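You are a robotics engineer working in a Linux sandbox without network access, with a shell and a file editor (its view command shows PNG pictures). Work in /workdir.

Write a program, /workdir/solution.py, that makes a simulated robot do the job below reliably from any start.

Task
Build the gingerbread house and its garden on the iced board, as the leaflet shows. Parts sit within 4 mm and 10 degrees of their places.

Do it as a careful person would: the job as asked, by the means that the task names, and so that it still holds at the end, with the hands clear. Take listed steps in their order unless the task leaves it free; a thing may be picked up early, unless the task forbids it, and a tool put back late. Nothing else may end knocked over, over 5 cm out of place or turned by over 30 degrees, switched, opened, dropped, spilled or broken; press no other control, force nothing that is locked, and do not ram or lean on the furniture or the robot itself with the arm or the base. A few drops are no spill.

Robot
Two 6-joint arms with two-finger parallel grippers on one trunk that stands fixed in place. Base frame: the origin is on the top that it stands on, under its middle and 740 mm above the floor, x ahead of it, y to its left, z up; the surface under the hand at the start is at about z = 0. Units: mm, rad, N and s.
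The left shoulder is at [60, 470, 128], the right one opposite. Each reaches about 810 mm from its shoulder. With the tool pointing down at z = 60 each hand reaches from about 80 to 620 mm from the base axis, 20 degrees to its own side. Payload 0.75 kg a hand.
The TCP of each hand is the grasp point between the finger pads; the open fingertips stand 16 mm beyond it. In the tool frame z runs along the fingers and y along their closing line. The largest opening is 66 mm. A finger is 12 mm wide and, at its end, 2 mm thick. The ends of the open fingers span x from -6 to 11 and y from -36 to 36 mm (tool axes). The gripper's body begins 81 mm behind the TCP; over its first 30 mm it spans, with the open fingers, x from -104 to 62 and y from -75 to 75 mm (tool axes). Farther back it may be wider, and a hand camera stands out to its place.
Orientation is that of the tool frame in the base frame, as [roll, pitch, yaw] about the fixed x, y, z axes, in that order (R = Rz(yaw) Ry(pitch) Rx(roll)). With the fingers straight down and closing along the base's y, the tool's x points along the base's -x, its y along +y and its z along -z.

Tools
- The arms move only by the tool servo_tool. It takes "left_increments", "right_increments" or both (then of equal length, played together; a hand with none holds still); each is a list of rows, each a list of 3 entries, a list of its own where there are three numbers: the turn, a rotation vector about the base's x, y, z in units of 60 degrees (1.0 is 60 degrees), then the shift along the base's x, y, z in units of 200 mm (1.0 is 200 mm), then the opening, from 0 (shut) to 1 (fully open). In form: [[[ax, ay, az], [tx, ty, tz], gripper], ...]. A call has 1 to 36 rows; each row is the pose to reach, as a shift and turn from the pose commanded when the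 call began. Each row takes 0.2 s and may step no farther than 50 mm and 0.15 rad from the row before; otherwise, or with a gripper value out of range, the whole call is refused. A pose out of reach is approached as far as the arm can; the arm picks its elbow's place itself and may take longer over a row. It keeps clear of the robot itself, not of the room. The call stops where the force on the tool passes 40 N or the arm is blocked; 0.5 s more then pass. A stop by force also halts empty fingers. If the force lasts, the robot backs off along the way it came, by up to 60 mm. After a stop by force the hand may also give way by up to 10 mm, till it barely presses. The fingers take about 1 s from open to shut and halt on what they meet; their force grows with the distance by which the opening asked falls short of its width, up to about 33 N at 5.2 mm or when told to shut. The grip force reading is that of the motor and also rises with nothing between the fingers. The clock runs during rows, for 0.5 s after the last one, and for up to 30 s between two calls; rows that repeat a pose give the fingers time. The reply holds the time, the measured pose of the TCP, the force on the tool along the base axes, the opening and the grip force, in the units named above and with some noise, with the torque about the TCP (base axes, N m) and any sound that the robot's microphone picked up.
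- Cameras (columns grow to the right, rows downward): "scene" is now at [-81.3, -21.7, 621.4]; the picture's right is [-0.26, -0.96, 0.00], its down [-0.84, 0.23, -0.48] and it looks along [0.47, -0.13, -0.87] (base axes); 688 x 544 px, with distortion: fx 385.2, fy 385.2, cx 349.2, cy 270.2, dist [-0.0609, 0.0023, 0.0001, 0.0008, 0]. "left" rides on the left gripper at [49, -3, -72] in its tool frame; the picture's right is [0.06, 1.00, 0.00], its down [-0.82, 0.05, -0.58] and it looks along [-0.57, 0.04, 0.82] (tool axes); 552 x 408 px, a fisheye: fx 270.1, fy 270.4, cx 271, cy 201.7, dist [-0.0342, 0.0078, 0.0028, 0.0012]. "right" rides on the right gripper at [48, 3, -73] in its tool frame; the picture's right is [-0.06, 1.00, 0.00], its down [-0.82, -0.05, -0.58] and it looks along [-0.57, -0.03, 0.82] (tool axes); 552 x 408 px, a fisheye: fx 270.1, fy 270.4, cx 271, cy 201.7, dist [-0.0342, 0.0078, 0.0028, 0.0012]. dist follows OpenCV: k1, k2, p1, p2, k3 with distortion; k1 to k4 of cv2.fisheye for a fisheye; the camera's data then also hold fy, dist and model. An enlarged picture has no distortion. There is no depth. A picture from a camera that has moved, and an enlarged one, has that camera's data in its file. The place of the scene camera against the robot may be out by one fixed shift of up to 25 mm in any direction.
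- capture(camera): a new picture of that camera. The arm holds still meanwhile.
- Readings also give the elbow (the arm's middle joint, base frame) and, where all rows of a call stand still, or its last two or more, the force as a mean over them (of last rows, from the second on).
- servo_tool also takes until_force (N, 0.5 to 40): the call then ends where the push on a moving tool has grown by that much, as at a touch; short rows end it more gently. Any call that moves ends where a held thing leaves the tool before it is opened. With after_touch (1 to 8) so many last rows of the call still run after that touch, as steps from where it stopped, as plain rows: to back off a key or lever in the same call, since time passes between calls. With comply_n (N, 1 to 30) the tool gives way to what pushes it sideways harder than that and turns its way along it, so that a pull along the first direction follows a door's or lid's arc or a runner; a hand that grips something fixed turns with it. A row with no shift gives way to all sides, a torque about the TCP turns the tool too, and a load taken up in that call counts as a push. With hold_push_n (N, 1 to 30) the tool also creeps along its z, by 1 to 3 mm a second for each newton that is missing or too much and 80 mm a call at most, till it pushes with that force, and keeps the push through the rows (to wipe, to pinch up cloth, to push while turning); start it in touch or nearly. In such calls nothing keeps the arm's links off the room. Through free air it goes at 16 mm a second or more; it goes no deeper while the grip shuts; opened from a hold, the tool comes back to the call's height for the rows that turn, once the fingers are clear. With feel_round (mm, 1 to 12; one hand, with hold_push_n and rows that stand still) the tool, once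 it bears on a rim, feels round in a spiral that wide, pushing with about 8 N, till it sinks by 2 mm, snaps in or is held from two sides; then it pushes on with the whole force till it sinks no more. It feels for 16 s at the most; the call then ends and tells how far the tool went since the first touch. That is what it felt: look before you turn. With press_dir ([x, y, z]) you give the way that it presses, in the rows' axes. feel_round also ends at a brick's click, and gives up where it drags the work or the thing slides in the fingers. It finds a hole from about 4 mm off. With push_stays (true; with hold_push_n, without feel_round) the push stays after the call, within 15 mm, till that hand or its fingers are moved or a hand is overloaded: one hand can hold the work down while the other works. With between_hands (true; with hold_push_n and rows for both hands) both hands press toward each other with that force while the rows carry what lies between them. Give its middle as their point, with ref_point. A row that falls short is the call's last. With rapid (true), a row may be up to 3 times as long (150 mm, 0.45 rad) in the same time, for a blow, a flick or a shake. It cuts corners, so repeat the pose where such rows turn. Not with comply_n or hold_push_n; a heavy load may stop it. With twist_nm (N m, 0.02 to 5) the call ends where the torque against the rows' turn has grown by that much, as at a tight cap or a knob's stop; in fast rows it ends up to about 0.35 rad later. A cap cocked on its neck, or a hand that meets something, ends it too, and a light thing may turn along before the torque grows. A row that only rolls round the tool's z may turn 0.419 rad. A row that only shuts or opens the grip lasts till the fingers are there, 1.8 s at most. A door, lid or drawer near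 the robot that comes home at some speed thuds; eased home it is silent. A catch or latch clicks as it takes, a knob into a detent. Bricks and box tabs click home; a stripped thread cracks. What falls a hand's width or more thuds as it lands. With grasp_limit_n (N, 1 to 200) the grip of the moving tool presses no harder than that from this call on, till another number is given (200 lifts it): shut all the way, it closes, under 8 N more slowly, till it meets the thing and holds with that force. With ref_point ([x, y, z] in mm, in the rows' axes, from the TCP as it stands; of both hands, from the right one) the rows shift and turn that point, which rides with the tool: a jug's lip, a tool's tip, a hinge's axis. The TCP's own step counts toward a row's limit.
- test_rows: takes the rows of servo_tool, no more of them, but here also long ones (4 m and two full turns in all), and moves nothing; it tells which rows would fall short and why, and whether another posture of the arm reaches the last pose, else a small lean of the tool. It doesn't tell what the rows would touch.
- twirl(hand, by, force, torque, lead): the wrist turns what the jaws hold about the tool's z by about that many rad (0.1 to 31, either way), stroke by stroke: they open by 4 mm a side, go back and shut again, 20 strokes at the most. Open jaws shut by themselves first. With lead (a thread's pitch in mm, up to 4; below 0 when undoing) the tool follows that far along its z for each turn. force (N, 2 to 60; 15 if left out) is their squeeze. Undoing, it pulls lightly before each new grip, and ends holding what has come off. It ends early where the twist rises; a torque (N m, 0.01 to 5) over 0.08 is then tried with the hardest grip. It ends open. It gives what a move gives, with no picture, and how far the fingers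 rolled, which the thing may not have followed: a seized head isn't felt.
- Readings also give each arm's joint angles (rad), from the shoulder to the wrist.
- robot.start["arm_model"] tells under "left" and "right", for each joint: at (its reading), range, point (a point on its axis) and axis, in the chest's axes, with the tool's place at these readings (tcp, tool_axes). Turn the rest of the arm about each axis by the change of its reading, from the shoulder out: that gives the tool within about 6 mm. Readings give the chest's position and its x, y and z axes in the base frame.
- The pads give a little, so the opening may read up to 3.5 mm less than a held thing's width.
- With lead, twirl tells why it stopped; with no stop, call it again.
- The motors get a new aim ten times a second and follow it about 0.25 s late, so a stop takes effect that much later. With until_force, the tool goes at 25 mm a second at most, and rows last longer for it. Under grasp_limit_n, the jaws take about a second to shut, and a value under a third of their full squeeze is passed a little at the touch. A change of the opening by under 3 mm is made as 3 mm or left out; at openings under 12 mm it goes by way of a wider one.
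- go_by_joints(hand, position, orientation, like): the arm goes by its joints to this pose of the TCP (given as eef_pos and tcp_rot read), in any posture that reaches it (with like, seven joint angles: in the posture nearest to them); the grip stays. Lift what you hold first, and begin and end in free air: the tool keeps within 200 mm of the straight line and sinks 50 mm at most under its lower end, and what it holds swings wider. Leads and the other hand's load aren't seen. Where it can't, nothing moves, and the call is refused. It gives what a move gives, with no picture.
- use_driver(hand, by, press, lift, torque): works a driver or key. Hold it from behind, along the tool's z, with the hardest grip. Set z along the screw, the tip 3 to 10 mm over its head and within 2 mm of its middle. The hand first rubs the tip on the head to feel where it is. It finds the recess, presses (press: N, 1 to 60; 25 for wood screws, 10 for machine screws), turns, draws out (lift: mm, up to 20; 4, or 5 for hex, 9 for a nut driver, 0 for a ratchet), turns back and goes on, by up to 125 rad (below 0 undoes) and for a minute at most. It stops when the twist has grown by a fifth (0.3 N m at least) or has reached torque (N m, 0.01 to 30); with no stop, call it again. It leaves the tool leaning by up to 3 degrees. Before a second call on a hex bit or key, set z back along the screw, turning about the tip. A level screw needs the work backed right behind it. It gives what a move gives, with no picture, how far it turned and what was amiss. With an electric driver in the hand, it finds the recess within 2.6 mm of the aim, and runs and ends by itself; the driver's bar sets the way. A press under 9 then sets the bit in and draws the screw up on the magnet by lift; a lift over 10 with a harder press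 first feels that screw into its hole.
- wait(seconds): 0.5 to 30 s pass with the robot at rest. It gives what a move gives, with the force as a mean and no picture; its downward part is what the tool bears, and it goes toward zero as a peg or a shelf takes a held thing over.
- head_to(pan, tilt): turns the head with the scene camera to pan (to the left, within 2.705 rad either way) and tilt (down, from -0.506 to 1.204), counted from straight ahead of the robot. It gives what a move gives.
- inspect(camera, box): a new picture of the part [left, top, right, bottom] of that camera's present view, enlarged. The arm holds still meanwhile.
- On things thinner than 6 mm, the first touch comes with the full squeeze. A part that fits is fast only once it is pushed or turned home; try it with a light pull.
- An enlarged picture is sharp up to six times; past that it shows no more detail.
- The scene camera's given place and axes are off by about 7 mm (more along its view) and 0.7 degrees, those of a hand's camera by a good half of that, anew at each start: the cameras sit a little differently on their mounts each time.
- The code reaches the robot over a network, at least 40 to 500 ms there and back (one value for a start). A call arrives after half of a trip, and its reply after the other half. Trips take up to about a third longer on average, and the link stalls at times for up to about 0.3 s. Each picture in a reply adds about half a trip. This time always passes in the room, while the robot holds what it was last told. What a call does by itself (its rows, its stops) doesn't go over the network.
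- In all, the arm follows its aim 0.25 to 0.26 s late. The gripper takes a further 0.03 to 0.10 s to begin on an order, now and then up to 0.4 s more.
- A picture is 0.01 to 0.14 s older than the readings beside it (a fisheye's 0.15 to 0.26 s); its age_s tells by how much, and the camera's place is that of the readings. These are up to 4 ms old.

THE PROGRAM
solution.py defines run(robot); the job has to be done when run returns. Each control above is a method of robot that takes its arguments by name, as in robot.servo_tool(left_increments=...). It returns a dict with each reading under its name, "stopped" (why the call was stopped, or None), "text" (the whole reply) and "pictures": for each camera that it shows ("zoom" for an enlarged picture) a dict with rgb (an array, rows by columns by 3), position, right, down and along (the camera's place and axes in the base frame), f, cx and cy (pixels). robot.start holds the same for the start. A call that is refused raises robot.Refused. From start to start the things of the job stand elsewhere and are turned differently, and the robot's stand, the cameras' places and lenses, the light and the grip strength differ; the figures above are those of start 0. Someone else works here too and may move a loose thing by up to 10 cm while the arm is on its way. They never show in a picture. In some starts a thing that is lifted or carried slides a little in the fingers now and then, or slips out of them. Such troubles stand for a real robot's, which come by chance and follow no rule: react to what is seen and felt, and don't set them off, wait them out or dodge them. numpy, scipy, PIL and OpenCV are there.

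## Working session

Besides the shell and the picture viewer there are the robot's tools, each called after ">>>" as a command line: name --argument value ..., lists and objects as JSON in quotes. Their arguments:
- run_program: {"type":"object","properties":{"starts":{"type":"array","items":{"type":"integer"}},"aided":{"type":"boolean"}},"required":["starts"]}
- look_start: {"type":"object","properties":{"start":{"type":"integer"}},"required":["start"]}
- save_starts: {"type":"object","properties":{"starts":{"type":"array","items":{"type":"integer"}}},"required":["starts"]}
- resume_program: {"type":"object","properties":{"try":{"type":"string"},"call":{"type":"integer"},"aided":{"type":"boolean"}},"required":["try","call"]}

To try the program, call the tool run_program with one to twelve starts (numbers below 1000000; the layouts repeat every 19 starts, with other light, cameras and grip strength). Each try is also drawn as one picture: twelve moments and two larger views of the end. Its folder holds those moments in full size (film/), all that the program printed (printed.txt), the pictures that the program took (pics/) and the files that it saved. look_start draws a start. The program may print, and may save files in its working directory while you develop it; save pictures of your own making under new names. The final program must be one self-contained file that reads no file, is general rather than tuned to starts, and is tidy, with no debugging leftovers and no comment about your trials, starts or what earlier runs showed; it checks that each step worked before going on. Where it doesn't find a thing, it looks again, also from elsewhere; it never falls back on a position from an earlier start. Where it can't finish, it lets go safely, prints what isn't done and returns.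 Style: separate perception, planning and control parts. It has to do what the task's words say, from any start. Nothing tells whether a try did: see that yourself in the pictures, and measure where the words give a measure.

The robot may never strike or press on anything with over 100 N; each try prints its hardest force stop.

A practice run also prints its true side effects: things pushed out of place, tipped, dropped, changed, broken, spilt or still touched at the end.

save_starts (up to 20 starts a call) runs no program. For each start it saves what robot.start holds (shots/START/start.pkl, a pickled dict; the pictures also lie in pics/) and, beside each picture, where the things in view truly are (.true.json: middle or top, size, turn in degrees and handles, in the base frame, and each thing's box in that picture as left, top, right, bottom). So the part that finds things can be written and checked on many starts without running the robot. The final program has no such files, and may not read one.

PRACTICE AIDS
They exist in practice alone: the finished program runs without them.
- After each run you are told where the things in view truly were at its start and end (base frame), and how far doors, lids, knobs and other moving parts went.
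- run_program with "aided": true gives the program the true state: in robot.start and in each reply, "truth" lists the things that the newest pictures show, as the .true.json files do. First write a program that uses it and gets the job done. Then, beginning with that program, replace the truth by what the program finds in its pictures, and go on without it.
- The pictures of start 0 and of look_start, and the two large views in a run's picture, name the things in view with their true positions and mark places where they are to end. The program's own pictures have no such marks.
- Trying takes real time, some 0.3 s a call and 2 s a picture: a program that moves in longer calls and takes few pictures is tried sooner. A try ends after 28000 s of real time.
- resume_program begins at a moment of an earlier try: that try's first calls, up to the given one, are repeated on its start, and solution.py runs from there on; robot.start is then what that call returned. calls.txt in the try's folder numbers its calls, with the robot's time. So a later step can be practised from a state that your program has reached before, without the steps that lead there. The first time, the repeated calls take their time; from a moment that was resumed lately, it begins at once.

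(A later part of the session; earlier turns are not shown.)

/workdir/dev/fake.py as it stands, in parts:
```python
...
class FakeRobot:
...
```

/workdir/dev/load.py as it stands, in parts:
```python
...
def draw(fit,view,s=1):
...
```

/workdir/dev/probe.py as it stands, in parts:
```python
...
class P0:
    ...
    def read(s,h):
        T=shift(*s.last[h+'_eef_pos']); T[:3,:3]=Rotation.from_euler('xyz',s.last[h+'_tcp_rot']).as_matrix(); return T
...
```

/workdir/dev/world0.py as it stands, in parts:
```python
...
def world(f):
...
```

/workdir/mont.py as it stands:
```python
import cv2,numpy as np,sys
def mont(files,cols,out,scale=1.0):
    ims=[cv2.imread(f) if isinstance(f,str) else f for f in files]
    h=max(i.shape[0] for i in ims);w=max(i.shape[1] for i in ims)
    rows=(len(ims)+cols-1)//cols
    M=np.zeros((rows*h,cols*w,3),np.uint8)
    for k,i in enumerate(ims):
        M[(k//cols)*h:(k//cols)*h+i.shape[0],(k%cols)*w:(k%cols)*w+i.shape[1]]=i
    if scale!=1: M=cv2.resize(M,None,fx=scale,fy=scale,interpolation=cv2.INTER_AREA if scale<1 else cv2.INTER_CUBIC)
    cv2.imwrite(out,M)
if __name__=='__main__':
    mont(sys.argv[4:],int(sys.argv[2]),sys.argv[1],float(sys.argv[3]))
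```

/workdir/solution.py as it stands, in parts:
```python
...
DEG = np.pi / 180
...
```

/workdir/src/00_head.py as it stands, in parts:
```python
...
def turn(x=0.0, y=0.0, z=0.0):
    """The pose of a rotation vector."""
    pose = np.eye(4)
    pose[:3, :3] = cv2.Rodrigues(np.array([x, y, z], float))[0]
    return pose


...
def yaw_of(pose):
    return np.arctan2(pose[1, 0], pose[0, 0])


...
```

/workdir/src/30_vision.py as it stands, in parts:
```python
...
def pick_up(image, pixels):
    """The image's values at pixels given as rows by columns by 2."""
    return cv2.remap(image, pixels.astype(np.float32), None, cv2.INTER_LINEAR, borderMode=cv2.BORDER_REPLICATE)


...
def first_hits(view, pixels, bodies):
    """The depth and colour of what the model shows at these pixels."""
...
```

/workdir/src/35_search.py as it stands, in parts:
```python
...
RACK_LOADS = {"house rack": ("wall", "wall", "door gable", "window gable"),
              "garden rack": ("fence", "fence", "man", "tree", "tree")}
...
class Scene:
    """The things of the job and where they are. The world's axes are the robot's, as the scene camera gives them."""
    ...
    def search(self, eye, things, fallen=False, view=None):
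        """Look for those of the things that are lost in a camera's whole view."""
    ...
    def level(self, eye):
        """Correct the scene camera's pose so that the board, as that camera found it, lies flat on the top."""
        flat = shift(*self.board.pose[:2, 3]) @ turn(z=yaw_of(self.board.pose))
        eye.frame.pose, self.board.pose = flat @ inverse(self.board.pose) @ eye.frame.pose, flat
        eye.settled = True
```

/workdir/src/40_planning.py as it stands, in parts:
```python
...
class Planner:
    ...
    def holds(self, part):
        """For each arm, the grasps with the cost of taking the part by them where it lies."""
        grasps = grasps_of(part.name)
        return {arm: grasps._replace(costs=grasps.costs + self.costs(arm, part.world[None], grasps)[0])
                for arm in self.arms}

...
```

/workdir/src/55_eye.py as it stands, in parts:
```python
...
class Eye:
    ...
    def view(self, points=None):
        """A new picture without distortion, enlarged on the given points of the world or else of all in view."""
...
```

```bash
cd /workdir; cat src/35_search.py src/55_eye.py src/60_control.py
```

```text
# ======================================================================================================================
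# Perception: searching pictures for things
# ======================================================================================================================

WORK_AREA = np.array([[-40.0, -690.0], [740.0, 690.0]])
RACK_LOADS = {"house rack": ("wall", "wall", "door gable", "window gable"),
              "garden rack": ("fence", "fence", "man", "tree", "tree")}
BISCUITS = {name for names in RACK_LOADS.values() for name in names}
LOOSE_PARTS = ("roof", "roof", "chimney", "snowman", *("red gumdrop", "yellow gumdrop", "green gumdrop") * 2)


class Thing(Frame):
    """A named shape. It is lost while its pose isn't known."""

    def __init__(self, name, pose=np.eye(4), parent=None, lost=False):
        super().__init__(pose, None, SHAPES[name], parent)
        self.name, self.lost = name, lost

    @property
    def centre(self):
        return apply(self.world, self.shape.centre)

    @property
    def points(self):
        return apply(self.world, self.shape.points)

    def doubt_place(self, shifts, turns):
        """Set the doubt from standard deviations along and about the world's axes, at the thing's centre."""
        carry = carry_twist(shift(*-self.centre) @ self.world)
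        self.doubt = carry @ spread(shifts, turns) @ carry.T


def is_round(name):
    return name == "snowman" or name.endswith("gumdrop")


def grounded(name, attitude):
    """The pose of a thing in this attitude on the top, with its centre over the origin."""
    shape = SHAPES[name]
    return shift(*-apply(attitude, shape.centre)[:2], -apply(attitude, shape.points)[:, 2].min().round()) @ attitude


def fallen_attitudes(name):
    """The ways in which a part comes to rest other than standing."""
    if name in BISCUITS or name == "snowman":
        return [turn(x=np.pi / 2)]
    if name == "roof":
        return [turn(y=np.pi - 0.38), turn(x=np.pi - 0.26)]
    return [turn(x=np.pi / 2), turn(x=np.pi)] + [turn(y=np.pi / 2)] * (name == "chimney")


def resting_poses(name, step, fallen):
    """The different poses of a thing over the origin, with its yaw in steps."""
    poses = []
    for attitude in fallen_attitudes(name) if fallen else [np.eye(4)]:
        span = 2 * np.pi
        if abs(attitude[2, 2]) > 0.999 and name not in ("board", *RACK_LOADS):
            span = step if is_round(name) else np.pi
        poses += [turn(z=yaw) @ grounded(name, attitude) for yaw in np.arange(0, span - step / 2, step)]
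    return poses


def pixel_grid(xs, ys):
    return np.stack(np.meshgrid(xs, ys), -1).astype(float)


def widen(mask, pixels):
    disc = cv2.getStructuringElement(cv2.MORPH_ELLIPSE, (2 * pixels + 1,) * 2)
    return cv2.dilate(mask.astype(np.uint8), disc) > 0


def in_work_area(places, margin=0):
    return ((places[..., :2] > WORK_AREA[0] + margin) & (places[..., :2] < WORK_AREA[1] - margin)).all(-1)


def known_colours(view, bodies):
    """The colour that the known things give to each pixel, worked out on every other one."""
    grid = pixel_grid(*(np.arange(0.5, size + 0.5, 2) for size in view.size))
    colours = first_hits(view, grid.reshape(-1, 2), bodies)[1].reshape(grid.shape[:2])
    return colours.repeat(2, 0).repeat(2, 1)[:view.size[1], :view.size[0]]


def lightness(view):
    """How much brighter each pixel is than the bare top would be there, as a logarithm."""
    grid, light = pixel_grid(*(np.arange(size) for size in view.size)), view.looks[..., 3]
    across, down = np.moveaxis(grid / view.size - 0.5, -1, 0)
    terms = np.stack([np.ones_like(down), across, down, across ** 2, across * down, down ** 2], -1)
    pale = view.likeness(MARBLE) > 0.9
    top = pale & in_work_area(view.on_level(grid, 0), 60)
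    top = top if top.mean() > 0.1 else pale | (pale.mean() < 0.1)
    level = np.median(light[top])
    for slack in (0.4, 0.25, 0.15):
        sure = top & (np.abs(light - level) < slack)
        known = terms[sure][::7]
        level = terms @ np.linalg.solve(known.T @ known + np.diag([1e-3] + [5] * 5), known.T @ light[sure][::7])
    return (light - level).astype(np.float32)


def agreement(view, thing, bodies):
    """How well the view's colours agree, from 0 to 1, where a thing should show; None if too little of it would."""
    pixels = view.project(thing.points)[0]
    pixels = pixel_grid(*np.linspace(pixels.min(0), pixels.max(0), 24).T).reshape(-1, 2)
    depths, colours = first_hits(view, pixels, [thing])
    coloured = (colours != MARBLE) & (colours != WHITE)
    shows = coloured & view.holds(pixels) & (depths <= first_hits(view, pixels, bodies)[0])
    if shows.sum() <= 0.3 * coloured.sum():
        return None
    seen, drawn = pick_up(view.looks, pixels[shows, None])[:, 0, :3], LOOKS[colours[shows]]
    return 2 * (seen * drawn).sum() / (seen ** 2 + drawn ** 2).sum()


class Novelty:
    """What a view shows beyond the known things, as looks in which the bare top is zero and white is below it."""

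    LOOKS = LOOKS - np.outer(np.arange(len(LOOKS)) == WHITE, (0, 0, 0.3)).astype(np.float32)

    def __init__(self, view, bodies):
        self.view, self.bodies, known = view, bodies, known_colours(view, bodies)
        near_known, light = widen(known != MARBLE, 3), lightness(view)
        self.looks = view.looks[..., :3].copy()
        self.looks[..., 2] -= np.clip(1.3 * light - 0.08, 0, 0.3) * view.likeness(WHITE) * ~near_known
        busy = cv2.morphologyEx(light, cv2.MORPH_GRADIENT, np.ones((5, 5))) > 0.3
        odd = ~widen(~busy, 1) | (np.linalg.norm(self.looks, axis=2) > 0.17)
        self.cluttered = ~widen(~widen(~widen(~(odd & ~near_known), 1), 4), 3)
        for colour in np.unique(known[known != MARBLE]):
            near, look = widen(known == colour, 3), self.LOOKS[colour]
            share = np.clip(self.looks[near] @ look / (look @ look), 0, 1.45)
            misses = np.linalg.norm(self.looks[near] - share[:, None] * look, axis=1)
            self.looks[near] *= (misses > 0.1 + 0.15 * share * np.linalg.norm(look))[:, None]

    def seeds(self, shape):
        """Places in the work area, not hemmed in by clutter, where the shape's colours gather at about its size."""
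        blobs = np.max([np.maximum(1 - np.linalg.norm(self.looks - look, axis=2) / np.linalg.norm(look), 0)
                        for look in self.LOOKS[np.unique(shape.colours[:shape.bulk])]], axis=0)
        middle = self.view.on_level(self.view.size / 2, 0)
        size = min(0.45 * shape.radius * self.view.f / self.view.project(middle)[1], 50)
        peaks = cv2.GaussianBlur(blobs, (0, 0), 0.7 * size) - 0.7 * cv2.GaussianBlur(blobs, (0, 0), 2 * size)
        rows, columns = np.nonzero((peaks == cv2.dilate(peaks, np.ones((2 * int(size) + 3,) * 2))) & (peaks > 0.02))
        places = self.view.on_level(np.c_[columns, rows][np.argsort(-peaks[rows, columns])], shape.centre[2])
        angles = np.arange(16) * np.pi / 8
        ring = (shape.radius + 22) * np.c_[np.cos(angles), np.sin(angles), 0 * angles]
        return [place[:2] for place in places
                if in_work_area(place, 30) and self.is_cluttered(place * (1, 1, 0) + ring).mean() < 0.6]

    def match(self, group, place, poses):
        """Of the given poses of the group's first thing, shifted to near a place, the best one and its score up to 1."""
        view, thing, half, reach = self.view, group[0], 24, 11
        thing.pose = shift(*place) @ poses[0]
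        points = np.concatenate([body.points for body in group])
        centre = np.r_[place, points[:, 2].max() / 2]
        middle, depth = view.project(centre)
        cell = 1.2 * np.linalg.norm(points - centre, axis=1).max() * view.f / depth / half
        grid = middle + cell * pixel_grid(*[np.arange(-half - reach, half + reach + 1)] * 2)
        blur = np.hypot(1.2 / cell, 0.8)
        patch = cv2.GaussianBlur(pick_up(self.looks, grid) * view.holds(grid, 0)[..., None], (0, 0), 0.8)
        shows = first_hits(view, grid.reshape(-1, 2), self.bodies)[0] > np.linalg.norm(centre - view.camera.world[:3, 3])
        shows = (shows.reshape(grid.shape[:2]) & view.holds(grid, 0)).astype(np.float32).clip(0.2, 1)
        power, pixels, best = (patch ** 2).sum(2), grid[reach:-reach, reach:-reach].reshape(-1, 2), (0, thing.pose)
        for pose in poses:
            thing.pose = shift(*place) @ pose
            colours = first_hits(view, pixels, group)[1].reshape(2 * half + 1, -1)
            drawn = cv2.GaussianBlur(self.LOOKS[colours], (0, 0), blur)
            window = widen(colours != MARBLE, 3 + int(blur)).astype(np.float32)
            shared, seen, sought = (cv2.matchTemplate(image, template, cv2.TM_CCORR) for image, template in
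                                    ((patch, drawn), (power, window), (shows, (drawn ** 2).sum(2))))
            scores = 2 * shared / (seen + sought + 1e-3)
            if scores.max() > best[0]:
                offset = cell * (np.array(np.unravel_index(scores.argmax(), scores.shape)[::-1]) - reach)
                best = scores.max(), shift(*view.on_level(middle + offset, centre[2]) - centre) @ thing.pose
        return best

    def candidates(self, group, fallen):
        """Likely places of the centre of the group's first thing, the best first."""
        shape, poses = group[0].shape, resting_poses(group[0].name, 20 * DEG, fallen)
        seeds, places = self.seeds(shape)[:max(600 // len(poses), 20) if shape.radius < 40 else 8], []
        for score, pose in sorted((self.match(group, place, poses) for place in seeds), key=lambda match: -match[0]):
            place = apply(pose, shape.centre)[:2]
            if score > 0.5 and all(np.linalg.norm(place - other) > shape.radius / 2 for other in places):
                places.append(place)
        return places

    def is_cluttered(self, points):
        columns, rows = np.clip(self.view.project(points)[0].round(), 0, self.view.size - 1).astype(int).T
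        return self.cluttered[rows, columns]

    def clutter(self, places):
        """For places on the top, the greatest height that something unknown standing there could have."""
        heights, rising = np.zeros(len(places), np.float32), np.arange(len(places))
        for height in np.arange(0, 400, 5):
            rising = rising[self.is_cluttered(np.c_[places[rising], np.full(len(rising), height)])]
            heights[rising] = height + 5
        return heights


def verdict(fit, things):
    """True if the fit found the things' outlines, False if it didn't, and None if too little of them should show."""
    met, sought = np.sum([fit.support(thing) for thing in things], axis=0)
    return None if sought < 20 else bool(met > 0.55 * sought)


class Scene:
    """The things of the job and where they are. The world's axes are the robot's, as the scene camera gives them."""

    def __init__(self):
        self.board = Thing("board", lost=True)
        self.things, self.grippers = [self.board], []
        floor, pitch = rack_layout()
        for name, load in RACK_LOADS.items():
            rack = Thing(name, lost=True)
            self.things += [rack] + [Thing(part, shift(0, (index - (len(load) - 1) / 2) * pitch, floor), rack, True)
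                                     for index, part in enumerate(load)]
        self.things += [Thing(name, lost=True) for name in LOOSE_PARTS]

    @property
    def known(self):
        return [thing for thing in self.things if not thing.lost]

    def bodies(self, eye):
        """All that is known to show in a camera's pictures."""
        return self.known + [body for body in self.grippers if body.name != "hand" or not eye.frame.rides_on(body.parent)]

    def group(self, thing):
        """The thing and all that stands on it."""
        return [thing] + [other for other in self.things if other is not thing and other.rides_on(thing)]

    def lose(self, thing):
        for member in self.group(thing):
            member.lost = True

    def examine(self, eye, thing, place, fallen):
        """Look closely at a place. If the lost thing is there, it is found."""
        group, bodies = self.group(thing), self.bodies(eye)
        reach = thing.shape.radius * np.array([1, 1, 0]) + (20, 20, 0)
        view = eye.view(box(*zip((*place, 0) - reach, (*place, 2 * thing.shape.centre[2]) + reach), WHITE)[0])
        score, pose = Novelty(view, bodies).match(group, place, resting_poses(thing.name, 10 * DEG, fallen))
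        fits = []
        for quarter in range(4 if thing is self.board else 1):
            thing.pose = pose @ turn(z=quarter * np.pi / 2)
            loose = fallen or not eye.settled
            thing.doubt_place((8, 8, 15 if loose else 0.2), (6, 6, 8) if loose else (0.1, 0.1, 8))
            fit = Fit([thing], [(view, group)], bodies + group).slide(20).refine((16, 12, 8, 5, 3))
            met, sought = np.sum([fit.support(member) for member in group], axis=0)
            fits.append((met / max(sought, 1), thing.pose, verdict(fit, group), fit))
        share, thing.pose, seen, fit = max(fits, key=lambda entry: entry[0])
        LOG("examine", thing.name, place.round(), round(score, 2), round(share, 2), fit=fit)
        if seen and score + share > 1.55:
            for member in group:
                member.lost = False
        return not thing.lost

    def search(self, eye, things, fallen=False, view=None):
        """Look for those of the things that are lost in a camera's whole view."""
        view = view or eye.view()
        for name in dict.fromkeys(thing.name for thing in things):
            lost = [thing for thing in things if thing.name == name and thing.lost]
            if lost:
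                for place in Novelty(view, self.bodies(eye)).candidates(self.group(lost[0]), fallen)[:len(lost) + 3]:
                    if lost and self.examine(eye, lost[0], place, fallen):
                        lost.pop(0)

    def level(self, eye):
        """Correct the scene camera's pose so that the board, as that camera found it, lies flat on the top."""
        flat = shift(*self.board.pose[:2, 3]) @ turn(z=yaw_of(self.board.pose))
        eye.frame.pose, self.board.pose = flat @ inverse(self.board.pose) @ eye.frame.pose, flat
        eye.settled = True


# ======================================================================================================================
# Control: cameras
# ======================================================================================================================

def camera_pose(picture):
    pose = shift(*picture["position"])
    pose[:3, :3] = Rotation.from_matrix(np.c_[picture["right"], picture["down"], picture["along"]]).as_matrix()
    return pose


class Eye:
    """One of the robot's cameras. It is settled once its pose has been corrected from its own pictures."""

    def __init__(self, robot, name, carrier=None):
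        self.robot, self.name, self.settled = robot, name, False
        picture = robot.capture(camera=name)["pictures"][name]
        self.frame = Frame(camera_pose(picture))
        self.frame.attach(carrier)
        self.cast, self.size = colour_cast(picture["rgb"]), np.array(picture["rgb"].shape[1::-1])
        self.matrix = np.array([[picture["f"], 0, picture["cx"]], [0, picture["fy"], picture["cy"]], [0, 0, 1]])
        self.lens = cv2.fisheye if picture["model"] == "fisheye" else cv2
        self.distortion = np.array(picture["dist"], float)

    def view(self, points=None):
        """A new picture without distortion, enlarged on the given points of the world or else of all in view."""
        low, high = np.zeros(2), self.size
        if points is not None:
            local = apply(inverse(self.frame.world), points)
            local[:, 2] = np.maximum(local[:, 2], 0.7 * np.linalg.norm(local[:, :2], axis=1))
            pixels = self.lens.projectPoints(local[None], np.zeros(3), np.zeros(3), self.matrix, self.distortion)[0]
            low, high = (np.clip(ends, 0, self.size) for ends in (pixels.min((0, 1)), pixels.max((0, 1))))
            half = np.maximum((high - low) / 2, self.size / 12)
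            middle = np.clip((high + low) / 2, half, self.size - half)
            low, high = middle - half, middle + half
        reply = self.robot.inspect(camera=self.name, box=[int(value) for value in (*low, *high)])
        return View(reply["pictures"]["zoom"], self.frame, self.cast)


# ======================================================================================================================
# Control
# ======================================================================================================================

FULL_OPENING = 66.0
READING_SIGNS = {"left": 1, "right": -1}


class Friction:
    """How far each joint rests from its command: a band, set by the joint's load, that is tuned from the readings."""

    MIDDLES = np.array([[0, 2.5, 6.5, 0, -1.0, 0.3], [0, 30.0, 0, 4.0, 7.0, 0]]) / 1000
    HALF_WIDTHS = np.array([[2.6, 9.0, 9.0, 2.3, 4.6, 3.2], [0, 15.0, 0, 0, 0, 0]]) / 1000
    LASTING, LOCAL, NOISE = np.array([1.0, 1.5]) / 1000, np.array([2.5, 1.5]) / 1000, 0.0008

    def __init__(self, linkage):
        self.linkage = linkage
        self.tuning = np.zeros((6, 4))
        self.doubt = np.tile(np.diag(np.r_[self.LASTING, self.LOCAL] ** 2), (6, 1, 1))

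    def lag(self, joints, ways):
        """Reading minus command after a move in these directions; a way of 0 gives the middle of the band."""
        loads, tuning = self.linkage.loads(joints), self.tuning[:, :2] + self.tuning[:, 2:]
        middle = self.MIDDLES[0] + self.MIDDLES[1] * loads + tuning[:, 0]
        half_width = self.HALF_WIDTHS[0] + self.HALF_WIDTHS[1] * np.abs(loads) + tuning[:, 1]
        return middle - ways * np.maximum(half_width, 0)

    def forget(self, distance):
        """What was tuned for one posture fades on the way to another."""
        keep = np.r_[1, 1, [np.exp(-distance / 0.5)] * 2]
        self.tuning *= keep
        self.doubt = self.doubt * np.outer(keep, keep) + np.diag((1 - keep ** 2) * np.r_[0, 0, self.LOCAL] ** 2)

    def learn(self, ways, errors):
        for joint in np.flatnonzero(ways):
            slope = np.array([1, -ways[joint]] * 2)
            gain = self.doubt[joint] @ slope / (slope @ self.doubt[joint] @ slope + self.NOISE ** 2)
            self.tuning[joint] += gain * np.clip(errors[joint], -0.012, 0.012)
            self.doubt[joint] -= np.outer(gain, slope @ self.doubt[joint])
```

```bash
cd /workdir; cat src/40_planning.py; for f in load parked fake t4 probe3 survey; do echo "#### $f"; cat dev/$f.py; done
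```

```text
# ======================================================================================================================
# Planning: where the parts belong, how they can be held, and how the arms get there
# ======================================================================================================================

Seat = namedtuple("Seat", "label name pose aside")
Grasps = namedtuple("Grasps", "poses widths costs")
Plan = namedtuple("Plan", "cost arm grasp goal kind taker taking")

PAD = np.array([3.0, 0.0, 13.0])
FINGER_GAP = 4.5
STAND_OFF = 35.0


def leaflet_seats():
    """The parts' places on the board in the leaflet's order. aside leads clear of a taller neighbour on the way in."""
    layout = board_layout()
    top, house = layout["top"], layout["house"]
    sides = {"left": -1, "right": 1}
    slope, eave, ridge = 40.1 * DEG, (64.6, 0, 49.6), 98.3

    def seat(label, name, x, y, pose=np.eye(4), aside=0.0):
        return Seat(f"{label} {name}".strip(), name, shift(x, y, top) @ pose, np.array([0, aside, 0]))

    def pair(name, x, y, pose=np.eye(4), aside=0.0):
        return [seat(label, name, side * x, y, turn(z=(1 - side) * np.pi / 2) @ pose, aside)
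                for label, side in sides.items()]

    x, y, pitch = layout["path"]
    return [seat("", "window gable", 0, house + layout["gable"]),
            *pair("wall", layout["wall"], house, turn(z=np.pi / 2), -5),
            seat("", "door gable", 0, house - layout["gable"], aside=-5),
            *pair("roof", 0, house, shift(*eave) @ turn(y=slope) @ shift(x=-41)),
            seat("", "chimney", 0, house, shift(z=ridge)),
            *pair("tree", *layout["tree"]),
            seat("", "snowman", *layout["snowman"]), seat("", "man", *layout["man"]),
            *(place for row, colour in enumerate(("red", "yellow", "green"))
              for place in pair(f"{colour} gumdrop", x, y - row * pitch)),
            *pair("fence", *layout["fence"])]


def symmetries(name):
    count = 24 if is_round(name) else 2
    return np.array([turn(z=2 * np.pi * index / count) for index in range(count)])


def way_out(pose):
    """The direction in which the fingers come to a part in this pose and leave it."""
    return pose[:3, 2] if pose[2, 2] > 0.7 else UP


def gripper_cloud():
    """Points on the gripper, the side to which each moves as it opens, and the clearance that each needs."""
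    sections = np.array([(16, -1.8, 8.1, 0, 1.7), (-45, -24.1, 20.1, 6.1, 28.6), (-81, -30, 30, 6.1, 30)])
    points = []
    for z in (16, 12, 7, 1, -6, -14, -23, -33, -45, -57, -69):
        left, right, inner, outer = (np.interp(-z, -sections[:, 0], sizes) for sizes in sections[:, 1:].T)
        corners = [(left, inner), (right, inner), (left, outer), ((left + right) / 2, outer), (right, outer)]
        points += [(x, side * y, z, side) for x, y in corners for side in SIDES]
    for sizes in hand_boxes():
        steps = [np.linspace(low, high, int((high - low) / spacing) + 2) for (low, high), spacing in zip(sizes, (22, 22, 60))]
        points += [(*point, 0) for point in itertools.product(*steps)
                   if point[2] == sizes[2][1] or (point[0] in sizes[0] and point[1] in sizes[1])]
    points = np.array(points, np.float32)
    return points[:, :3], points[:, 3:] * np.float32([0, 0.5, 0]), np.minimum(2 + 0.05 * (16 - points[:, 2]), 10)


CLOUD, CLOUD_SIDES, CLOUD_NEEDS = gripper_cloud()


def gripper_points(tools, openings):
    tools = tools.astype(np.float32)
    points = CLOUD + CLOUD_SIDES * np.float32(openings)[..., None, None]
    return points @ np.swapaxes(tools[..., :3, :3], -1, -2) + tools[..., None, :3, 3]


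def pinch_spots(name):
    """Where a part can be pinched: a frame whose y is the closing line, the width there, and a cost."""
    faces = {"wall": [(0, 42), (22, 42)], "tree": [(0, 57), (0, 40)], "man": [(0, 53), (0, 37)],
             "fence": [(0, 17.5), (8, 23), (24, 23)], "door gable": [(0, 82), (18, 68), (38, 52)],
             "window gable": [(0, 82), (18, 68), (38, 52)]}
    if name in faces:
        return [(shift(x, 0, z), THICKNESS, 0.015 * abs(x) + 0.1 * rank)
                for rank, spot in enumerate(faces[name]) for x, z in {spot, (-spot[0], spot[1])}]
    if name == "chimney":
        return [(shift(z=30), 23.8, 0), (shift(z=30) @ turn(z=np.pi / 2), 33.6, 0.1)]
    height, width = {"roof": (13, 18), "snowman": (15, 25)}.get(name, (10, 17.8))
    return [(shift(z=height) @ turn(z=yaw), width, 0) for yaw in np.arange(12) * np.pi / 12]


@functools.cache
def grasps_of(name):
    """The tool's poses in a part's axes at which the open gripper is clear of the part."""
    shape, found = SHAPES[name], []
    step = 15 if is_round(name) or name == "roof" else 10
    for (spot, width, cost), tilt, flip in itertools.product(pinch_spots(name), np.arange(-120, 121, step), (0, np.pi)):
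        pose = spot @ turn(y=tilt * DEG) @ TOOL_DOWN @ turn(z=flip) @ shift(*-PAD)
        if (shape.clearance(gripper_points(pose, width + 2 * FINGER_GAP)) > 0.5 * CLOUD_NEEDS).all():
            found.append((pose, width, cost))
    return Grasps(*map(np.array, zip(*found)))


def some(grasps, chosen):
    return Grasps(*(values[chosen] for values in grasps))


class Heights:
    """The height of what stands at each cell of the work area, and the greatest heights within growing radii."""

    CELL, RADII, FAR = 1.5, np.array([1, 2, 3, 4, 6, 8, 11, 14]), 21.0
    SIZE = (np.ptp(WORK_AREA, axis=0) / CELL).astype(int)
    PLACES = WORK_AREA[0] + CELL * (np.moveaxis(np.indices(SIZE), 0, -1) + 0.5)

    def __init__(self, clutter, bodies):
        top = clutter.copy()
        for body in bodies:
            low, high = self.cells(body.points.min(0)), self.cells(body.points.max(0)) + 1
            window = slice(low[0], high[0]), slice(low[1], high[1])
            eye = np.r_[body.centre[:2], 1e5]
            rays = unit(np.c_[self.PLACES[window].reshape(-1, 2) - eye[:2], np.full(top[window].size, -eye[2])])
            depths = body.shape.cast(apply(inverse(body.world), eye), rays @ body.world[:3, :3])[0]
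            top[window] = np.maximum(top[window], (eye[2] + depths * rays[:, 2]).reshape(top[window].shape))
        discs = (cv2.getStructuringElement(cv2.MORPH_ELLIPSE, (2 * radius + 1,) * 2) for radius in self.RADII)
        self.levels = np.stack([cv2.dilate(top, disc) for disc in discs], -1)
        self.gaps = np.float32([-np.inf, *self.CELL * self.RADII[:-1]])

    def cells(self, points):
        return np.clip((points[..., :2] - WORK_AREA[0]) / self.CELL, 0, self.SIZE - 1).astype(int)

    def clearance(self, points):
        cells = self.cells(points)
        above = points[..., 2:] - self.levels[cells[..., 0], cells[..., 1]]
        return np.minimum(np.maximum(above, self.gaps).min(-1), self.FAR)


class Planner:
    """Chooses grasps, goals and paths among the things of one height map. A cost of inf means that it can't be done."""

    DETOUR = 2.0

    def __init__(self, heights, arms):
        self.heights, self.arms = heights, arms

    def leeway(self, arm, joints, openings):
        """The clearance of gripper and forearm as a multiple of what they need, up to 2."""
        _, elbow, wrist, tool = arm.model.linkage.links(joints + arm.model.bend(joints))
        forearm = apply(arm.model.foot, np.linspace(wrist, elbow, 12, axis=-2)[..., :9, :]) - 32 * UP
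        hand = self.heights.clearance(gripper_points(arm.model.foot @ tool, openings)) / CLOUD_NEEDS
        return np.minimum(np.minimum(hand.min(-1), self.heights.clearance(forearm).min(-1) / 10), 2)

    def costs(self, arm, poses, grasps):
        """For each pose of a part and each grasp, the cost of holding it there and of coming and going."""
        tools = poses[:, None] @ grasps.poses
        lifts = np.array([shift(*STAND_OFF * way_out(pose)) for pose in poses])
        joints, lifted = arm.model.joints(tools), arm.model.joints(lifts[:, None] @ tools)
        room = np.minimum(arm.model.linkage.room(joints), arm.model.linkage.room(lifted))
        tilts = np.arccos(np.clip(-tools[..., 2, 2], -1, 1))
        costs = np.full(room.shape, np.inf)
        reached = np.argwhere((room > 0.02) & (tilts < 80 * DEG) & (np.abs(joints - lifted).max(-1) < 0.6))
        for first in range(0, len(reached), 1000):
            chosen = tuple(reached[first:first + 1000].T)
            leeway = self.leeway(arm, joints[chosen], grasps.widths[chosen[1]] + 2 * FINGER_GAP)
            costs[chosen] = np.where(leeway > 0.7, (2 - leeway) ** 2, np.inf)
        return costs + 0.5 * tilts ** 2 + np.maximum(1 - room / 0.15, 0) ** 2 + arm.aversion(joints)

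    def holds(self, part):
        """For each arm, the grasps with the cost of taking the part by them where it lies."""
        grasps = grasps_of(part.name)
        return {arm: grasps._replace(costs=grasps.costs + self.costs(arm, part.world[None], grasps)[0])
                for arm in self.arms}

    def plan(self, name, holds, goal):
        """The cheapest way to the goal: straight there, or by way of the top or the other hand."""
        goals, best = goal @ symmetries(name), Plan(np.inf, *[None] * 6)
        holds = {arm: some(grasps, np.isfinite(grasps.costs)) for arm, grasps in holds.items()
                 if np.isfinite(grasps.costs).any()}
        for arm, grasps in holds.items():
            totals = grasps.costs + self.costs(arm, goals, grasps)
            pose, grasp = np.unravel_index(totals.argmin(), totals.shape)
            if totals.min() < best.cost:
                best = Plan(totals.min(), arm, some(grasps, grasp), goals[pose], "seat", None, None)
        if best.cost < self.DETOUR + 0.5 or not holds:
            return best
        for taker in self.arms:
            takings = grasps_of(name)
            takings = takings._replace(costs=takings.costs + self.costs(taker, goals[:2], takings).min(0))
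            for arm, grasps in holds.items():
                if np.isfinite(takings.costs).any() and (arm is not taker or name not in BISCUITS):
                    best = min(best, self.detour(name, arm, grasps, taker, takings), key=lambda plan: plan.cost)
        return best

    def detour(self, name, arm, grasps, taker, takings):
        grasps, takings = (some(options, np.argsort(options.costs)[:min(np.isfinite(options.costs).sum(), 50)])
                           for options in (grasps, takings))
        in_air = name in BISCUITS
        poses = self.meeting_poses(name) if in_air else self.free_poses(name)
        if not len(poses):
            return Plan(np.inf, *[None] * 6)
        totals = ((grasps.costs + self.costs(arm, poses, grasps))[:, :, None]
                  + (takings.costs + self.costs(taker, poses, takings))[:, None] + self.DETOUR)
        if in_air:
            totals += crowding(grasps, takings)
        pose, grasp, taking = np.unravel_index(totals.argmin(), totals.shape)
        return Plan(totals.min(), arm, some(grasps, grasp), poses[pose], "hand" if in_air else "top",
                    taker, some(takings, taking))

    @staticmethod
    def meeting_poses(name):
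        return np.array([shift(x, y, 190) @ turn(z=yaw) @ turn(x=lean) @ shift(*-SHAPES[name].centre)
                         for x, y in ((300, 0), (370, 0)) for yaw in np.arange(12) * np.pi / 6
                         for lean in (0, -0.8, 0.8)])

    def free_poses(self, name):
        """Poses in which a part would stand well clear of other things, between the arms."""
        places = pixel_grid(np.arange(110, 520, 30), np.arange(-240, 241, 30)).reshape(-1, 2)
        disc = pixel_grid(*[np.linspace(-1, 1, 9)] * 2).reshape(-1, 2)
        disc = (SHAPES[name].radius - 3) * disc[np.linalg.norm(disc, axis=1) <= 1]
        cells = self.heights.cells(places[:, None] + disc)
        places = places[self.heights.levels[cells[..., 0], cells[..., 1], -2].max(1) < 1]
        places = places[np.argsort(np.linalg.norm((places - (240, 0)) * (0.6, 1), axis=1))[:24]]
        return np.array([shift(*place) @ turn(z=yaw) for place in places for yaw in np.arange(12) * np.pi / 6])


def crowding(grasps, takings):
    """For each pair of grasps on one part, the cost of the two grippers' nearness."""
    costs = np.zeros((len(grasps.poses), len(takings.poses)))
    points = gripper_points(takings.poses, takings.widths + 2 * FINGER_GAP)
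    for row, (pose, width) in enumerate(zip(grasps.poses, grasps.widths)):
        local = apply(inverse(pose), points).reshape(-1, 3)
        gaps = [SHAPES["hand"].clearance(local)] + [
            SHAPES[f"finger {side}"].clearance(local - (0, side * width / 2, 0)) for side in SIDES]
        leeway = (np.min(gaps, axis=0).reshape(points.shape[:2]) / (CLOUD_NEEDS + 3)).min(1)
        costs[row] = np.where(leeway > 1, np.maximum(2 - leeway, 0) ** 2, np.inf)
    return costs
#### load
import glob,pickle,json,sys,os,time
sys.path.append('/workdir')
from mont import mont
for _f in sorted(glob.glob('/workdir/src/[0-9]*.py')): exec(compile(open(_f).read(),_f,'exec'),globals())
np.set_printoptions(suppress=True,linewidth=220,precision=2)
def campose(p):
    T=np.eye(4); U,_,V=np.linalg.svd(np.c_[p['right'],p['down'],p['along']]); T[:3,:3]=U@V; T[:3,3]=p['position']; return T
def draw(fit,view,s=1):
    im=cv2.resize(view.rgb[:,:,::-1].astype(np.uint8),None,fx=s,fy=s,interpolation=cv2.INTER_CUBIC)
    for o,found,w in fit.matches:
        if o.view is view:
            px=view.project(apply(o.body.world,o.points))[0]; e=misfit(o,found,[])[0]
            for p,ee,ww in zip(px,e,w):
                c=(0,255,0) if ww>0 and abs(ee)<1.5 else (0,160,255) if ww>0 else (255,0,255)
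                q=(p+.5)*s-.5
                cv2.circle(im,(int(q[0]*8),int(q[1]*8)),8,c,-1,cv2.LINE_AA,3)
    return im
def truthpose(t):
    n=t['name'].replace('gingerbread ','').replace('iced cake ','').replace('sugar ','')
    return n,shift(t['centre'][0],t['centre'][1],t['foot_top_z'][0])@turn(z=t['yaw']*DEG)
def LOG(*a,**k): pass
#### parked
from load import *
def parked(n):
    L=pickle.load(open(glob.glob(f'/workdir/runs/0[01][09]_start{n}/log.pkl')[0],'rb'))
    d={'tiles':[]}
    for x in L:
        if x[0]=='tile': d['tiles'].append(x[1]['pictures']['zoom'])
        elif x[0] in('start','wide','left'): d[x[0]]=x[1]
    return d
if __name__=='__main__':
    ims=[parked(n)['wide']['pictures']['scene']['rgb'][:,:,::-1] for n in map(int,sys.argv[1:])]
    mont(ims,3,'../v/a.png',1)
#### fake
"""A stand-in scene camera that serves enlarged pictures from the saved tiles."""
from parked import *
def distort(w,xy):
    return cv2.projectPoints(np.c_[xy,np.ones(len(xy))],np.zeros(3),np.zeros(3),np.array([[w['f'],0,w['cx']],[0,w['fy'],w['cy']],[0,0,1]]),np.array(w['dist'],float))[0][:,0]
class FakeRobot:
    def __init__(s,n):
        s.d=parked(n); s.w=s.d['wide']['pictures']['scene']; s.start=s.d['start']; s.n=0
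    def head_to(s,**k): pass
    def capture(s,camera): return s.d['wide']
    def inspect(s,camera,box):
        s.n+=1
        w=s.w; K=np.array([[w['f'],0,w['cx']],[0,w['fy'],w['cy']],[0,0,1]]); l,t,r,b=box
        c=cv2.undistortPoints(np.array([[[l,t],[r,t],[l,b],[r,b]]],float),K,np.array(w['dist'],float))[:,0]
        lo,hi=c.min(0),c.max(0); f=min(688/(hi-lo)[0],544/(hi-lo)[1]); W,H=np.maximum(((hi-lo)*f).astype(int),8)
        xy=lo+pixel_grid(np.arange(W),np.arange(H))/f
        out=pick_up(w['rgb'],distort(w,xy.reshape(-1,2)).reshape(H,W,2))
        if f>1.3*w['f']:
          for t in s.d['tiles']:
            px=np.array([t['cx'],t['cy']])+t['f']*xy
            ok=(px[...,0]>0)&(px[...,0]<t['rgb'].shape[1]-1)&(px[...,1]>0)&(px[...,1]<t['rgb'].shape[0]-1)
            if ok.any(): out[ok]=pick_up(t['rgb'],px)[ok]
        return {'pictures':{'zoom':dict(w,rgb=out,f=f,cx=-lo[0]*f,cy=-lo[1]*f)}}
#### t4
import load
from fake import *
ims=[]
def log(*a,fit=None):
    if a[3]+a[4]<1.72 or a[4]<.75:
        print('   ',*a); ims.append(cv2.resize(draw(fit,fit.sights[0][0]),(340,270)))
load.LOG=log
OUT={}
for n in map(int,sys.argv[1:]):
    t0=time.time(); r=FakeRobot(n); eye=Eye(r,'scene'); sc=Scene(); wide=eye.view()
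    sc.search(eye,[sc.board],view=wide); sc.level(eye)
    sc.search(eye,[t for t in sc.things if t.parent is None],view=wide)
    tr=[truthpose(t) for t in r.start['truth']]
    A=np.array([t.world[:2,3] for t in sc.known]); pairs=[]
    for k,T in tr:
        c=[t for t in sc.known if t.name==k]
        if c: t=min(c,key=lambda t:np.linalg.norm(t.world[:2,3]-T[:2,3])); pairs.append((k,t.world,T))
    X=np.array([p[1][:2,3] for p in pairs]); Y=np.array([p[2][:2,3] for p in pairs]); ok=np.linalg.norm(X-Y,axis=1)<45
    a=(X[ok]-X[ok].mean(0))@[1,1j]; b=(Y[ok]-Y[ok].mean(0))@[1,1j]; z=(b*a.conj()).sum(); rot=z/abs(z)
    e=((X-X[ok].mean(0))@[1,1j])*rot-(Y-Y[ok].mean(0))@[1,1j]
    dy=[(yaw_of(p[1])+np.angle(rot)-yaw_of(p[2])+np.pi/2)%np.pi/DEG-90 for p in pairs if not is_round(p[0])]
    print(n,'%.0fs'%(time.time()-t0),r.n,'pics; lost',[t.name for t in sc.things if t.lost],'err',[(p[0],round(abs(x),1)) for p,x in zip(pairs,e) if abs(x)>1.5],'yaw %.1f'%np.abs(dy).max(),'scale %.4f'%(abs(z)/(abs(a)**2).sum()),flush=True)
    W=shift(*Y[ok].mean(0))@turn(z=np.angle(rot))@shift(*-X[ok].mean(0))
    cl=Novelty(wide,sc.known).clutter(apply(inverse(W),np.c_[Heights.PLACES.reshape(-1,2),np.zeros(Heights.SIZE.prod())])[:,:2]).reshape(Heights.SIZE)
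    pickle.dump(([(t.name,W@t.world) for t in sc.known],cl.astype(np.float16)),open(f'/tmp/scene{n}.pkl','wb'))
if ims: mont(ims[:30],6,'../v/a.png',1)
#### probe3
import pickle,time
LOG=[]
class A2:
    def __init__(s,robot,h):
        s.r=robot; s.h=h; s.lk=Linkage([60,470*READING_SIGNS[h],128]); s.fr=Friction(s.lk); s.g=1.; s.take(robot.start); s.anchor()
    def take(s,r):
        T=shift(*r[s.h+'_eef_pos']); T[:3,:3]=Rotation.from_euler('xyz',r[s.h+'_tcp_rot']).as_matrix(); s.q=s.lk.joints(T); s.last=r
    def anchor(s):
        s.aim=s.q-s.fr.lag(s.q,np.zeros(6)); T=s.lk.tool(s.aim)
        s.take(s.r.go_by_joints(hand=s.h,position=T[:3,3].tolist(),orientation=Rotation.from_matrix(T[:3,:3]).as_euler('xyz').tolist()))
    def rows(s,Q):
        T0=s.lk.tool(s.aim)
        return [[(Rotation.from_matrix(T[:3,:3]@T0[:3,:3].T).as_rotvec()/(60*DEG)).tolist(),((T[:3,3]-T0[:3,3])/200).tolist(),s.g] for T in s.lk.tool(np.array(Q))]
    def line(s,a,b,step=25,turn=.1):
        A=s.lk.tool(np.linspace(a,b,21)); d=np.array([between(x,y) for x,y in zip(A,A[1:])])
        n=int(20*max(np.linalg.norm(d[:,:3],axis=1).max()/step,np.linalg.norm(d[:,3:],axis=1).max()/turn))+1
        return np.linspace(a,b,n+1)[1:]
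    def follow(s,path,tag,hold=0):
        q0=s.q; a0=s.aim; s.fr.forget(np.abs(path[-1]-s.q)[:5].max()+.3*abs(path[-1]-s.q)[5])
        held=s.q.copy(); cmd=s.aim.copy(); ways=np.zeros(6); C=[]
        for q in path:
            mv=np.abs(q-held)>.0009; w=np.where(mv,np.sign(q-held),ways)
            if not C: 
                pre=np.where(mv,cmd+.8*(held-s.fr.lag(held,w)-cmd),cmd)
                if np.abs(pre-cmd).max()>.006 and len(path)>1: C.append(pre)
            ways=w; held=np.where(mv,q,held); cmd=np.where(ways!=0,held-s.fr.lag(q,ways),cmd); C.append(cmd)
        C=np.concatenate([s.line(a,b,48,.145) for a,b in zip([s.aim]+C,C)]+[[cmd]]*hold)
        for i in range(0,len(C),30):
            rows=s.rows(C[i:i+30]); s.aim=C[i:i+30][-1]; r=s.r.servo_tool(**{s.h+'_increments':rows}); s.take(r)
            if 'out of reach' in r['text'] or r['stopped']: print('short',s.h,tag); s.anchor(); return False
        s.fr.learn(ways,s.q-held)
        LOG.append(('move',s.h,tag,q0,a0,path[-1],ways,s.aim,s.q,r[s.h+'_contact_force'])); return True
    def go(s,T,tag='go',step=35,hold=0): return s.follow(s.line(s.q,s.lk.joints(T),step),tag,hold)
    def test(s,q,tag,n=10):
        Q=np.linspace(s.aim,q,n+1)[1:]
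        try: t=s.r.test_rows(**{s.h+'_increments':s.rows(Q)})['text']
        except s.r.Refused as e: t='refused '+str(e)
        LOG.append(('test',s.h,tag,s.aim,Q,t,s.other.aim,s.other.q)); return t
def run(robot):
    L,R=A2(robot,'left'),A2(robot,'right'); L.other,R.other=R,L
    try: main(robot,L,R)
    finally: pickle.dump(LOG,open('log.pkl','wb'))
def main(robot,L,R):
    LOG.append(('start',robot.start))
    for a,sg in((L,1),(R,-1)):
        T=a.lk.tool(a.q)
        if T[2,3]<230: a.go(shift(*(T[:3,3]+[-15,sg*40,240-T[2,3]]))@TOOL_DOWN)
        a.go(shift(290,sg*480,270)@TOOL_DOWN)
    robot.head_to(pan=0,tilt=1.05)
    LOG.append(('wide',robot.capture(camera='scene')))
    LOG.append(('left',robot.capture(camera='left')))
    for j in range(3):
        for i in range(4):
            LOG.append(('tile',robot.inspect(camera='scene',box=[i*172,40+j*125,i*172+172,40+j*125+136])))
#### survey
from load import *
def rpose(r,h):
    T=shift(*r[h+'_eef_pos']); T[:3,:3]=Rotation.from_euler('xyz',r[h+'_tcp_rot']).as_matrix(); return T
def load_survey(f):
    L=pickle.load(open(f'../runs/{f}/log.pkl','rb')); st=L[0][2]
    cast={c:colour_cast(st['pictures'][c]['rgb']) for c in('scene','left','right')}
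    out=[];last=st
    for n,k,r,q in L:
        if 'left_eef_pos' in r: last=r
        if n=='inspect': out.append(dict(cam=k['camera'],tag=k['tag'],pic=r['pictures']['zoom'],last=last,q=q,cast=cast[k['camera']]))
    return st,out
if __name__=='__main__':
  R={}
  for f in ('007_start14','007_start4'):
    st,O=load_survey(f)
    board=Frame(truthpose(st['truth'][0])[1],None,SHAPES['board'])
    ims=[]
    for o in O:
        if o['tag']!='board': continue
        h=o['cam']; C=campose(o['pic'])
        if h=='scene': fr=Frame(C,spread(20,1)); cam=fr
        else:
            T=rpose(o['last'],h); fr=Frame(T,spread(10,3)); cam=Frame(inverse(T)@C,parent=fr)
        v=View(o['pic'],cam,o['cast'])
        fit=Fit([fr],[(v,[board])],[board]).slide(70).refine((20,12,8,5,3))
        d=fit.departure(); m,n=fit.support(board); o['fit']=cam.world; o['ok']=m>.55*n; fit.accept()
        print(h[0],m,n,fr.pose[:3,3]-fit.priors[0][0][:3,3],fr.pose[:3,:3]@d[3:]/DEG,np.sqrt(np.diag(fr.doubt))[:3]) if f=='007_start14' and len(ims)%3==0 else 0
        ims.append(draw(fit,v))
    print(f,sum(o.get('ok',0) for o in O),len(ims))
    R[f]=[(o.get('fit'),o.get('ok')) for o in O]
  pickle.dump(R,open('surveyfit.pkl','wb'))
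  mont(ims[1::8],5,'../v/a.png',.7)
```

View /workdir/start0/pics/000_scene.png

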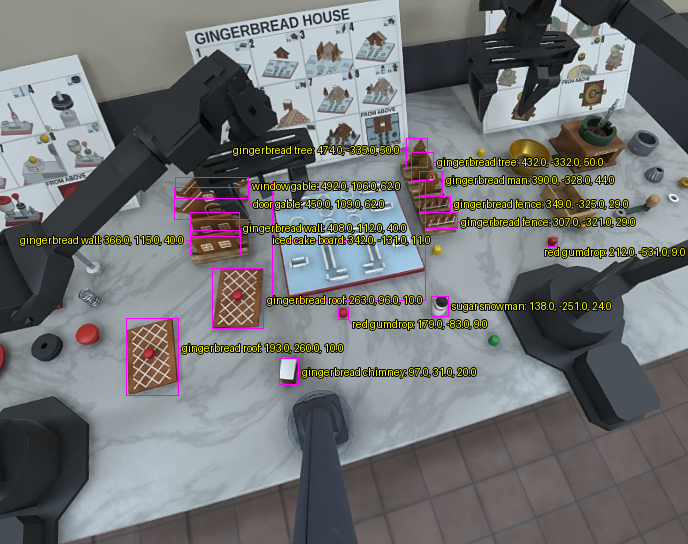

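```bash
cd /workdir && python - <<'E'
import re
s=open('src/35_search.py').read()
old=s[s.index("        patch = cv2.GaussianBlur(pick_up(self.looks, grid)"):s.index("        power, pixels, best =")]
new='''        depths = first_hits(view, grid.reshape(-1, 2), self.bodies)[0].reshape(grid.shape[:2])
        shows = (depths > np.linalg.norm(centre - view.camera.world[:3, 3])) & view.holds(grid, 0)
        patch = cv2.GaussianBlur(pick_up(self.looks, grid) * shows[..., None], (0, 0), 0.8)
        shows = shows.astype(np.float32).clip(0.3, 1)
'''
s=s.replace(old,new)
s=s.replace('''        fits = []
        for quarter in range(4 if thing is self.board else 1):
            thing.pose = pose @ turn(z=quarter * np.pi / 2)
''','''        fits = []
        for quarters in range(0, 4, 1 if thing is self.board else 2 if thing.name in RACK_LOADS else 4):
            thing.pose = pose @ turn(z=quarters * np.pi / 2)
''')
open('src/35_search.py','w').write(s)
E
cd dev && (python t4.py 0 2 4 6 8 > /tmp/o1.txt 2>&1 & python t4.py 1 3 5 7 9 > /tmp/o2.txt 2>&1; wait; cat /tmp/o1.txt /tmp/o2.txt)
```

```text
    examine board [ 339. -113.] 0.72 0.99
    examine garden rack [ 403. -325.] 0.96 0.3
    examine garden rack [ 359. -658.] 0.74 0.01
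    examine garden rack [253. 101.] 0.73 0.06
    examine garden rack [190. 255.] 0.69 0.09
    examine chimney [99. 33.] 0.93 0.64
0 25s 17 pics; lost ['garden rack', 'fence', 'fence', 'man', 'tree', 'tree'] err [] yaw 0.4 scale 0.9989
    examine board [ 195. -141.] 0.67 0.99
    examine chimney [304. 251.] 0.98 0.71
2 20s 14 pics; lost [] err [] yaw 0.4 scale 0.9996
4 18s 14 pics; lost [] err [] yaw 0.7 scale 0.9990
    examine garden rack [ 423. -229.] 0.95 0.72
    examine chimney [479. 361.] 0.97 0.72
6 22s 14 pics; lost [] err [] yaw 0.4 scale 0.9988
8 22s 14 pics; lost [] err [] yaw 0.4 scale 0.9985
1 21s 14 pics; lost [] err [] yaw 0.5 scale 0.9986
    examine roof [ 424. -640.] 0.86 0.0
    examine chimney [ 330. -516.] 0.73 0.09
    examine chimney [ 378. -660.] 0.71 0.01
    examine chimney [ 303. -218.] 0.6 0.0
    examine chimney [ 249. -537.] 0.74 0.0
3 19s 18 pics; lost ['chimney'] err [] yaw 0.4 scale 0.9991
    examine board [390. -89.] 0.68 0.99
5 21s 14 pics; lost [] err [] yaw 0.5 scale 0.9989
    examine roof [ 431. -578.] 0.85 0.01
7 23s 15 pics; lost [] err [] yaw 1.0 scale 0.9989
    examine board [204. -48.] 0.66 0.98
9 21s 14 pics; lost [] err [] yaw 0.5 scale 0.9997
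```

```bash
cd /workdir/dev && cat > t8.py <<'E'
import load
from fake import *
ims=[]
def log(*a,fit=None):
    if a[1]=='garden rack' and not ims: print(a); ims.append(draw(fit,fit.sights[0][0])); print(fit.free[0].pose, yaw_of(fit.free[0].pose)/DEG)
load.LOG=log
r=FakeRobot(0); eye=Eye(r,'scene'); sc=Scene(); wide=eye.view()
sc.search(eye,[sc.board],view=wide); sc.level(eye)
sc.search(eye,[t for t in sc.things if t.name=='garden rack'],view=wide)
print([t for t in r.start['truth'] if 'rack' in t['name'] or 'man' in t['name']])
r=FakeRobot(3); print([t for t in r.start['truth'] if 'chimney' in t['name']])
ims.append(r.w['rgb'][:,:,::-1])
mont(ims,2,'../v/a.png',1)
E
python t8.py
```

```text
('examine', 'garden rack', array([ 403., -325.]), np.float32(0.96), np.float64(0.3))
[[   0.02    1.     -0.    396.56]
 [  -1.      0.02   -0.   -333.03]
 [  -0.      0.      1.      0.04]
 [   0.      0.      0.      1.  ]] -88.74713236197142
[{'name': 'gingerbread man', 'centre': [390.0, -328.0, 44.0], 'size': [49.0, 7.0, 68.0], 'yaw': -95.0, 'tilt': 0, 'foot_top_z': [10.0, 79.0]}, {'name': 'sugar snowman', 'centre': [138.0, -251.0, 24.0], 'size': [25.0, 25.0, 48.0], 'yaw': -139.0, 'tilt': 0, 'foot_top_z': [0.0, 48.0]}]
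[{'name': 'gingerbread chimney', 'centre': [591.0, 287.0, 20.0], 'size': [34.0, 24.0, 40.0], 'yaw': -115.0, 'tilt': 0, 'foot_top_z': [0.0, 40.0]}]
```

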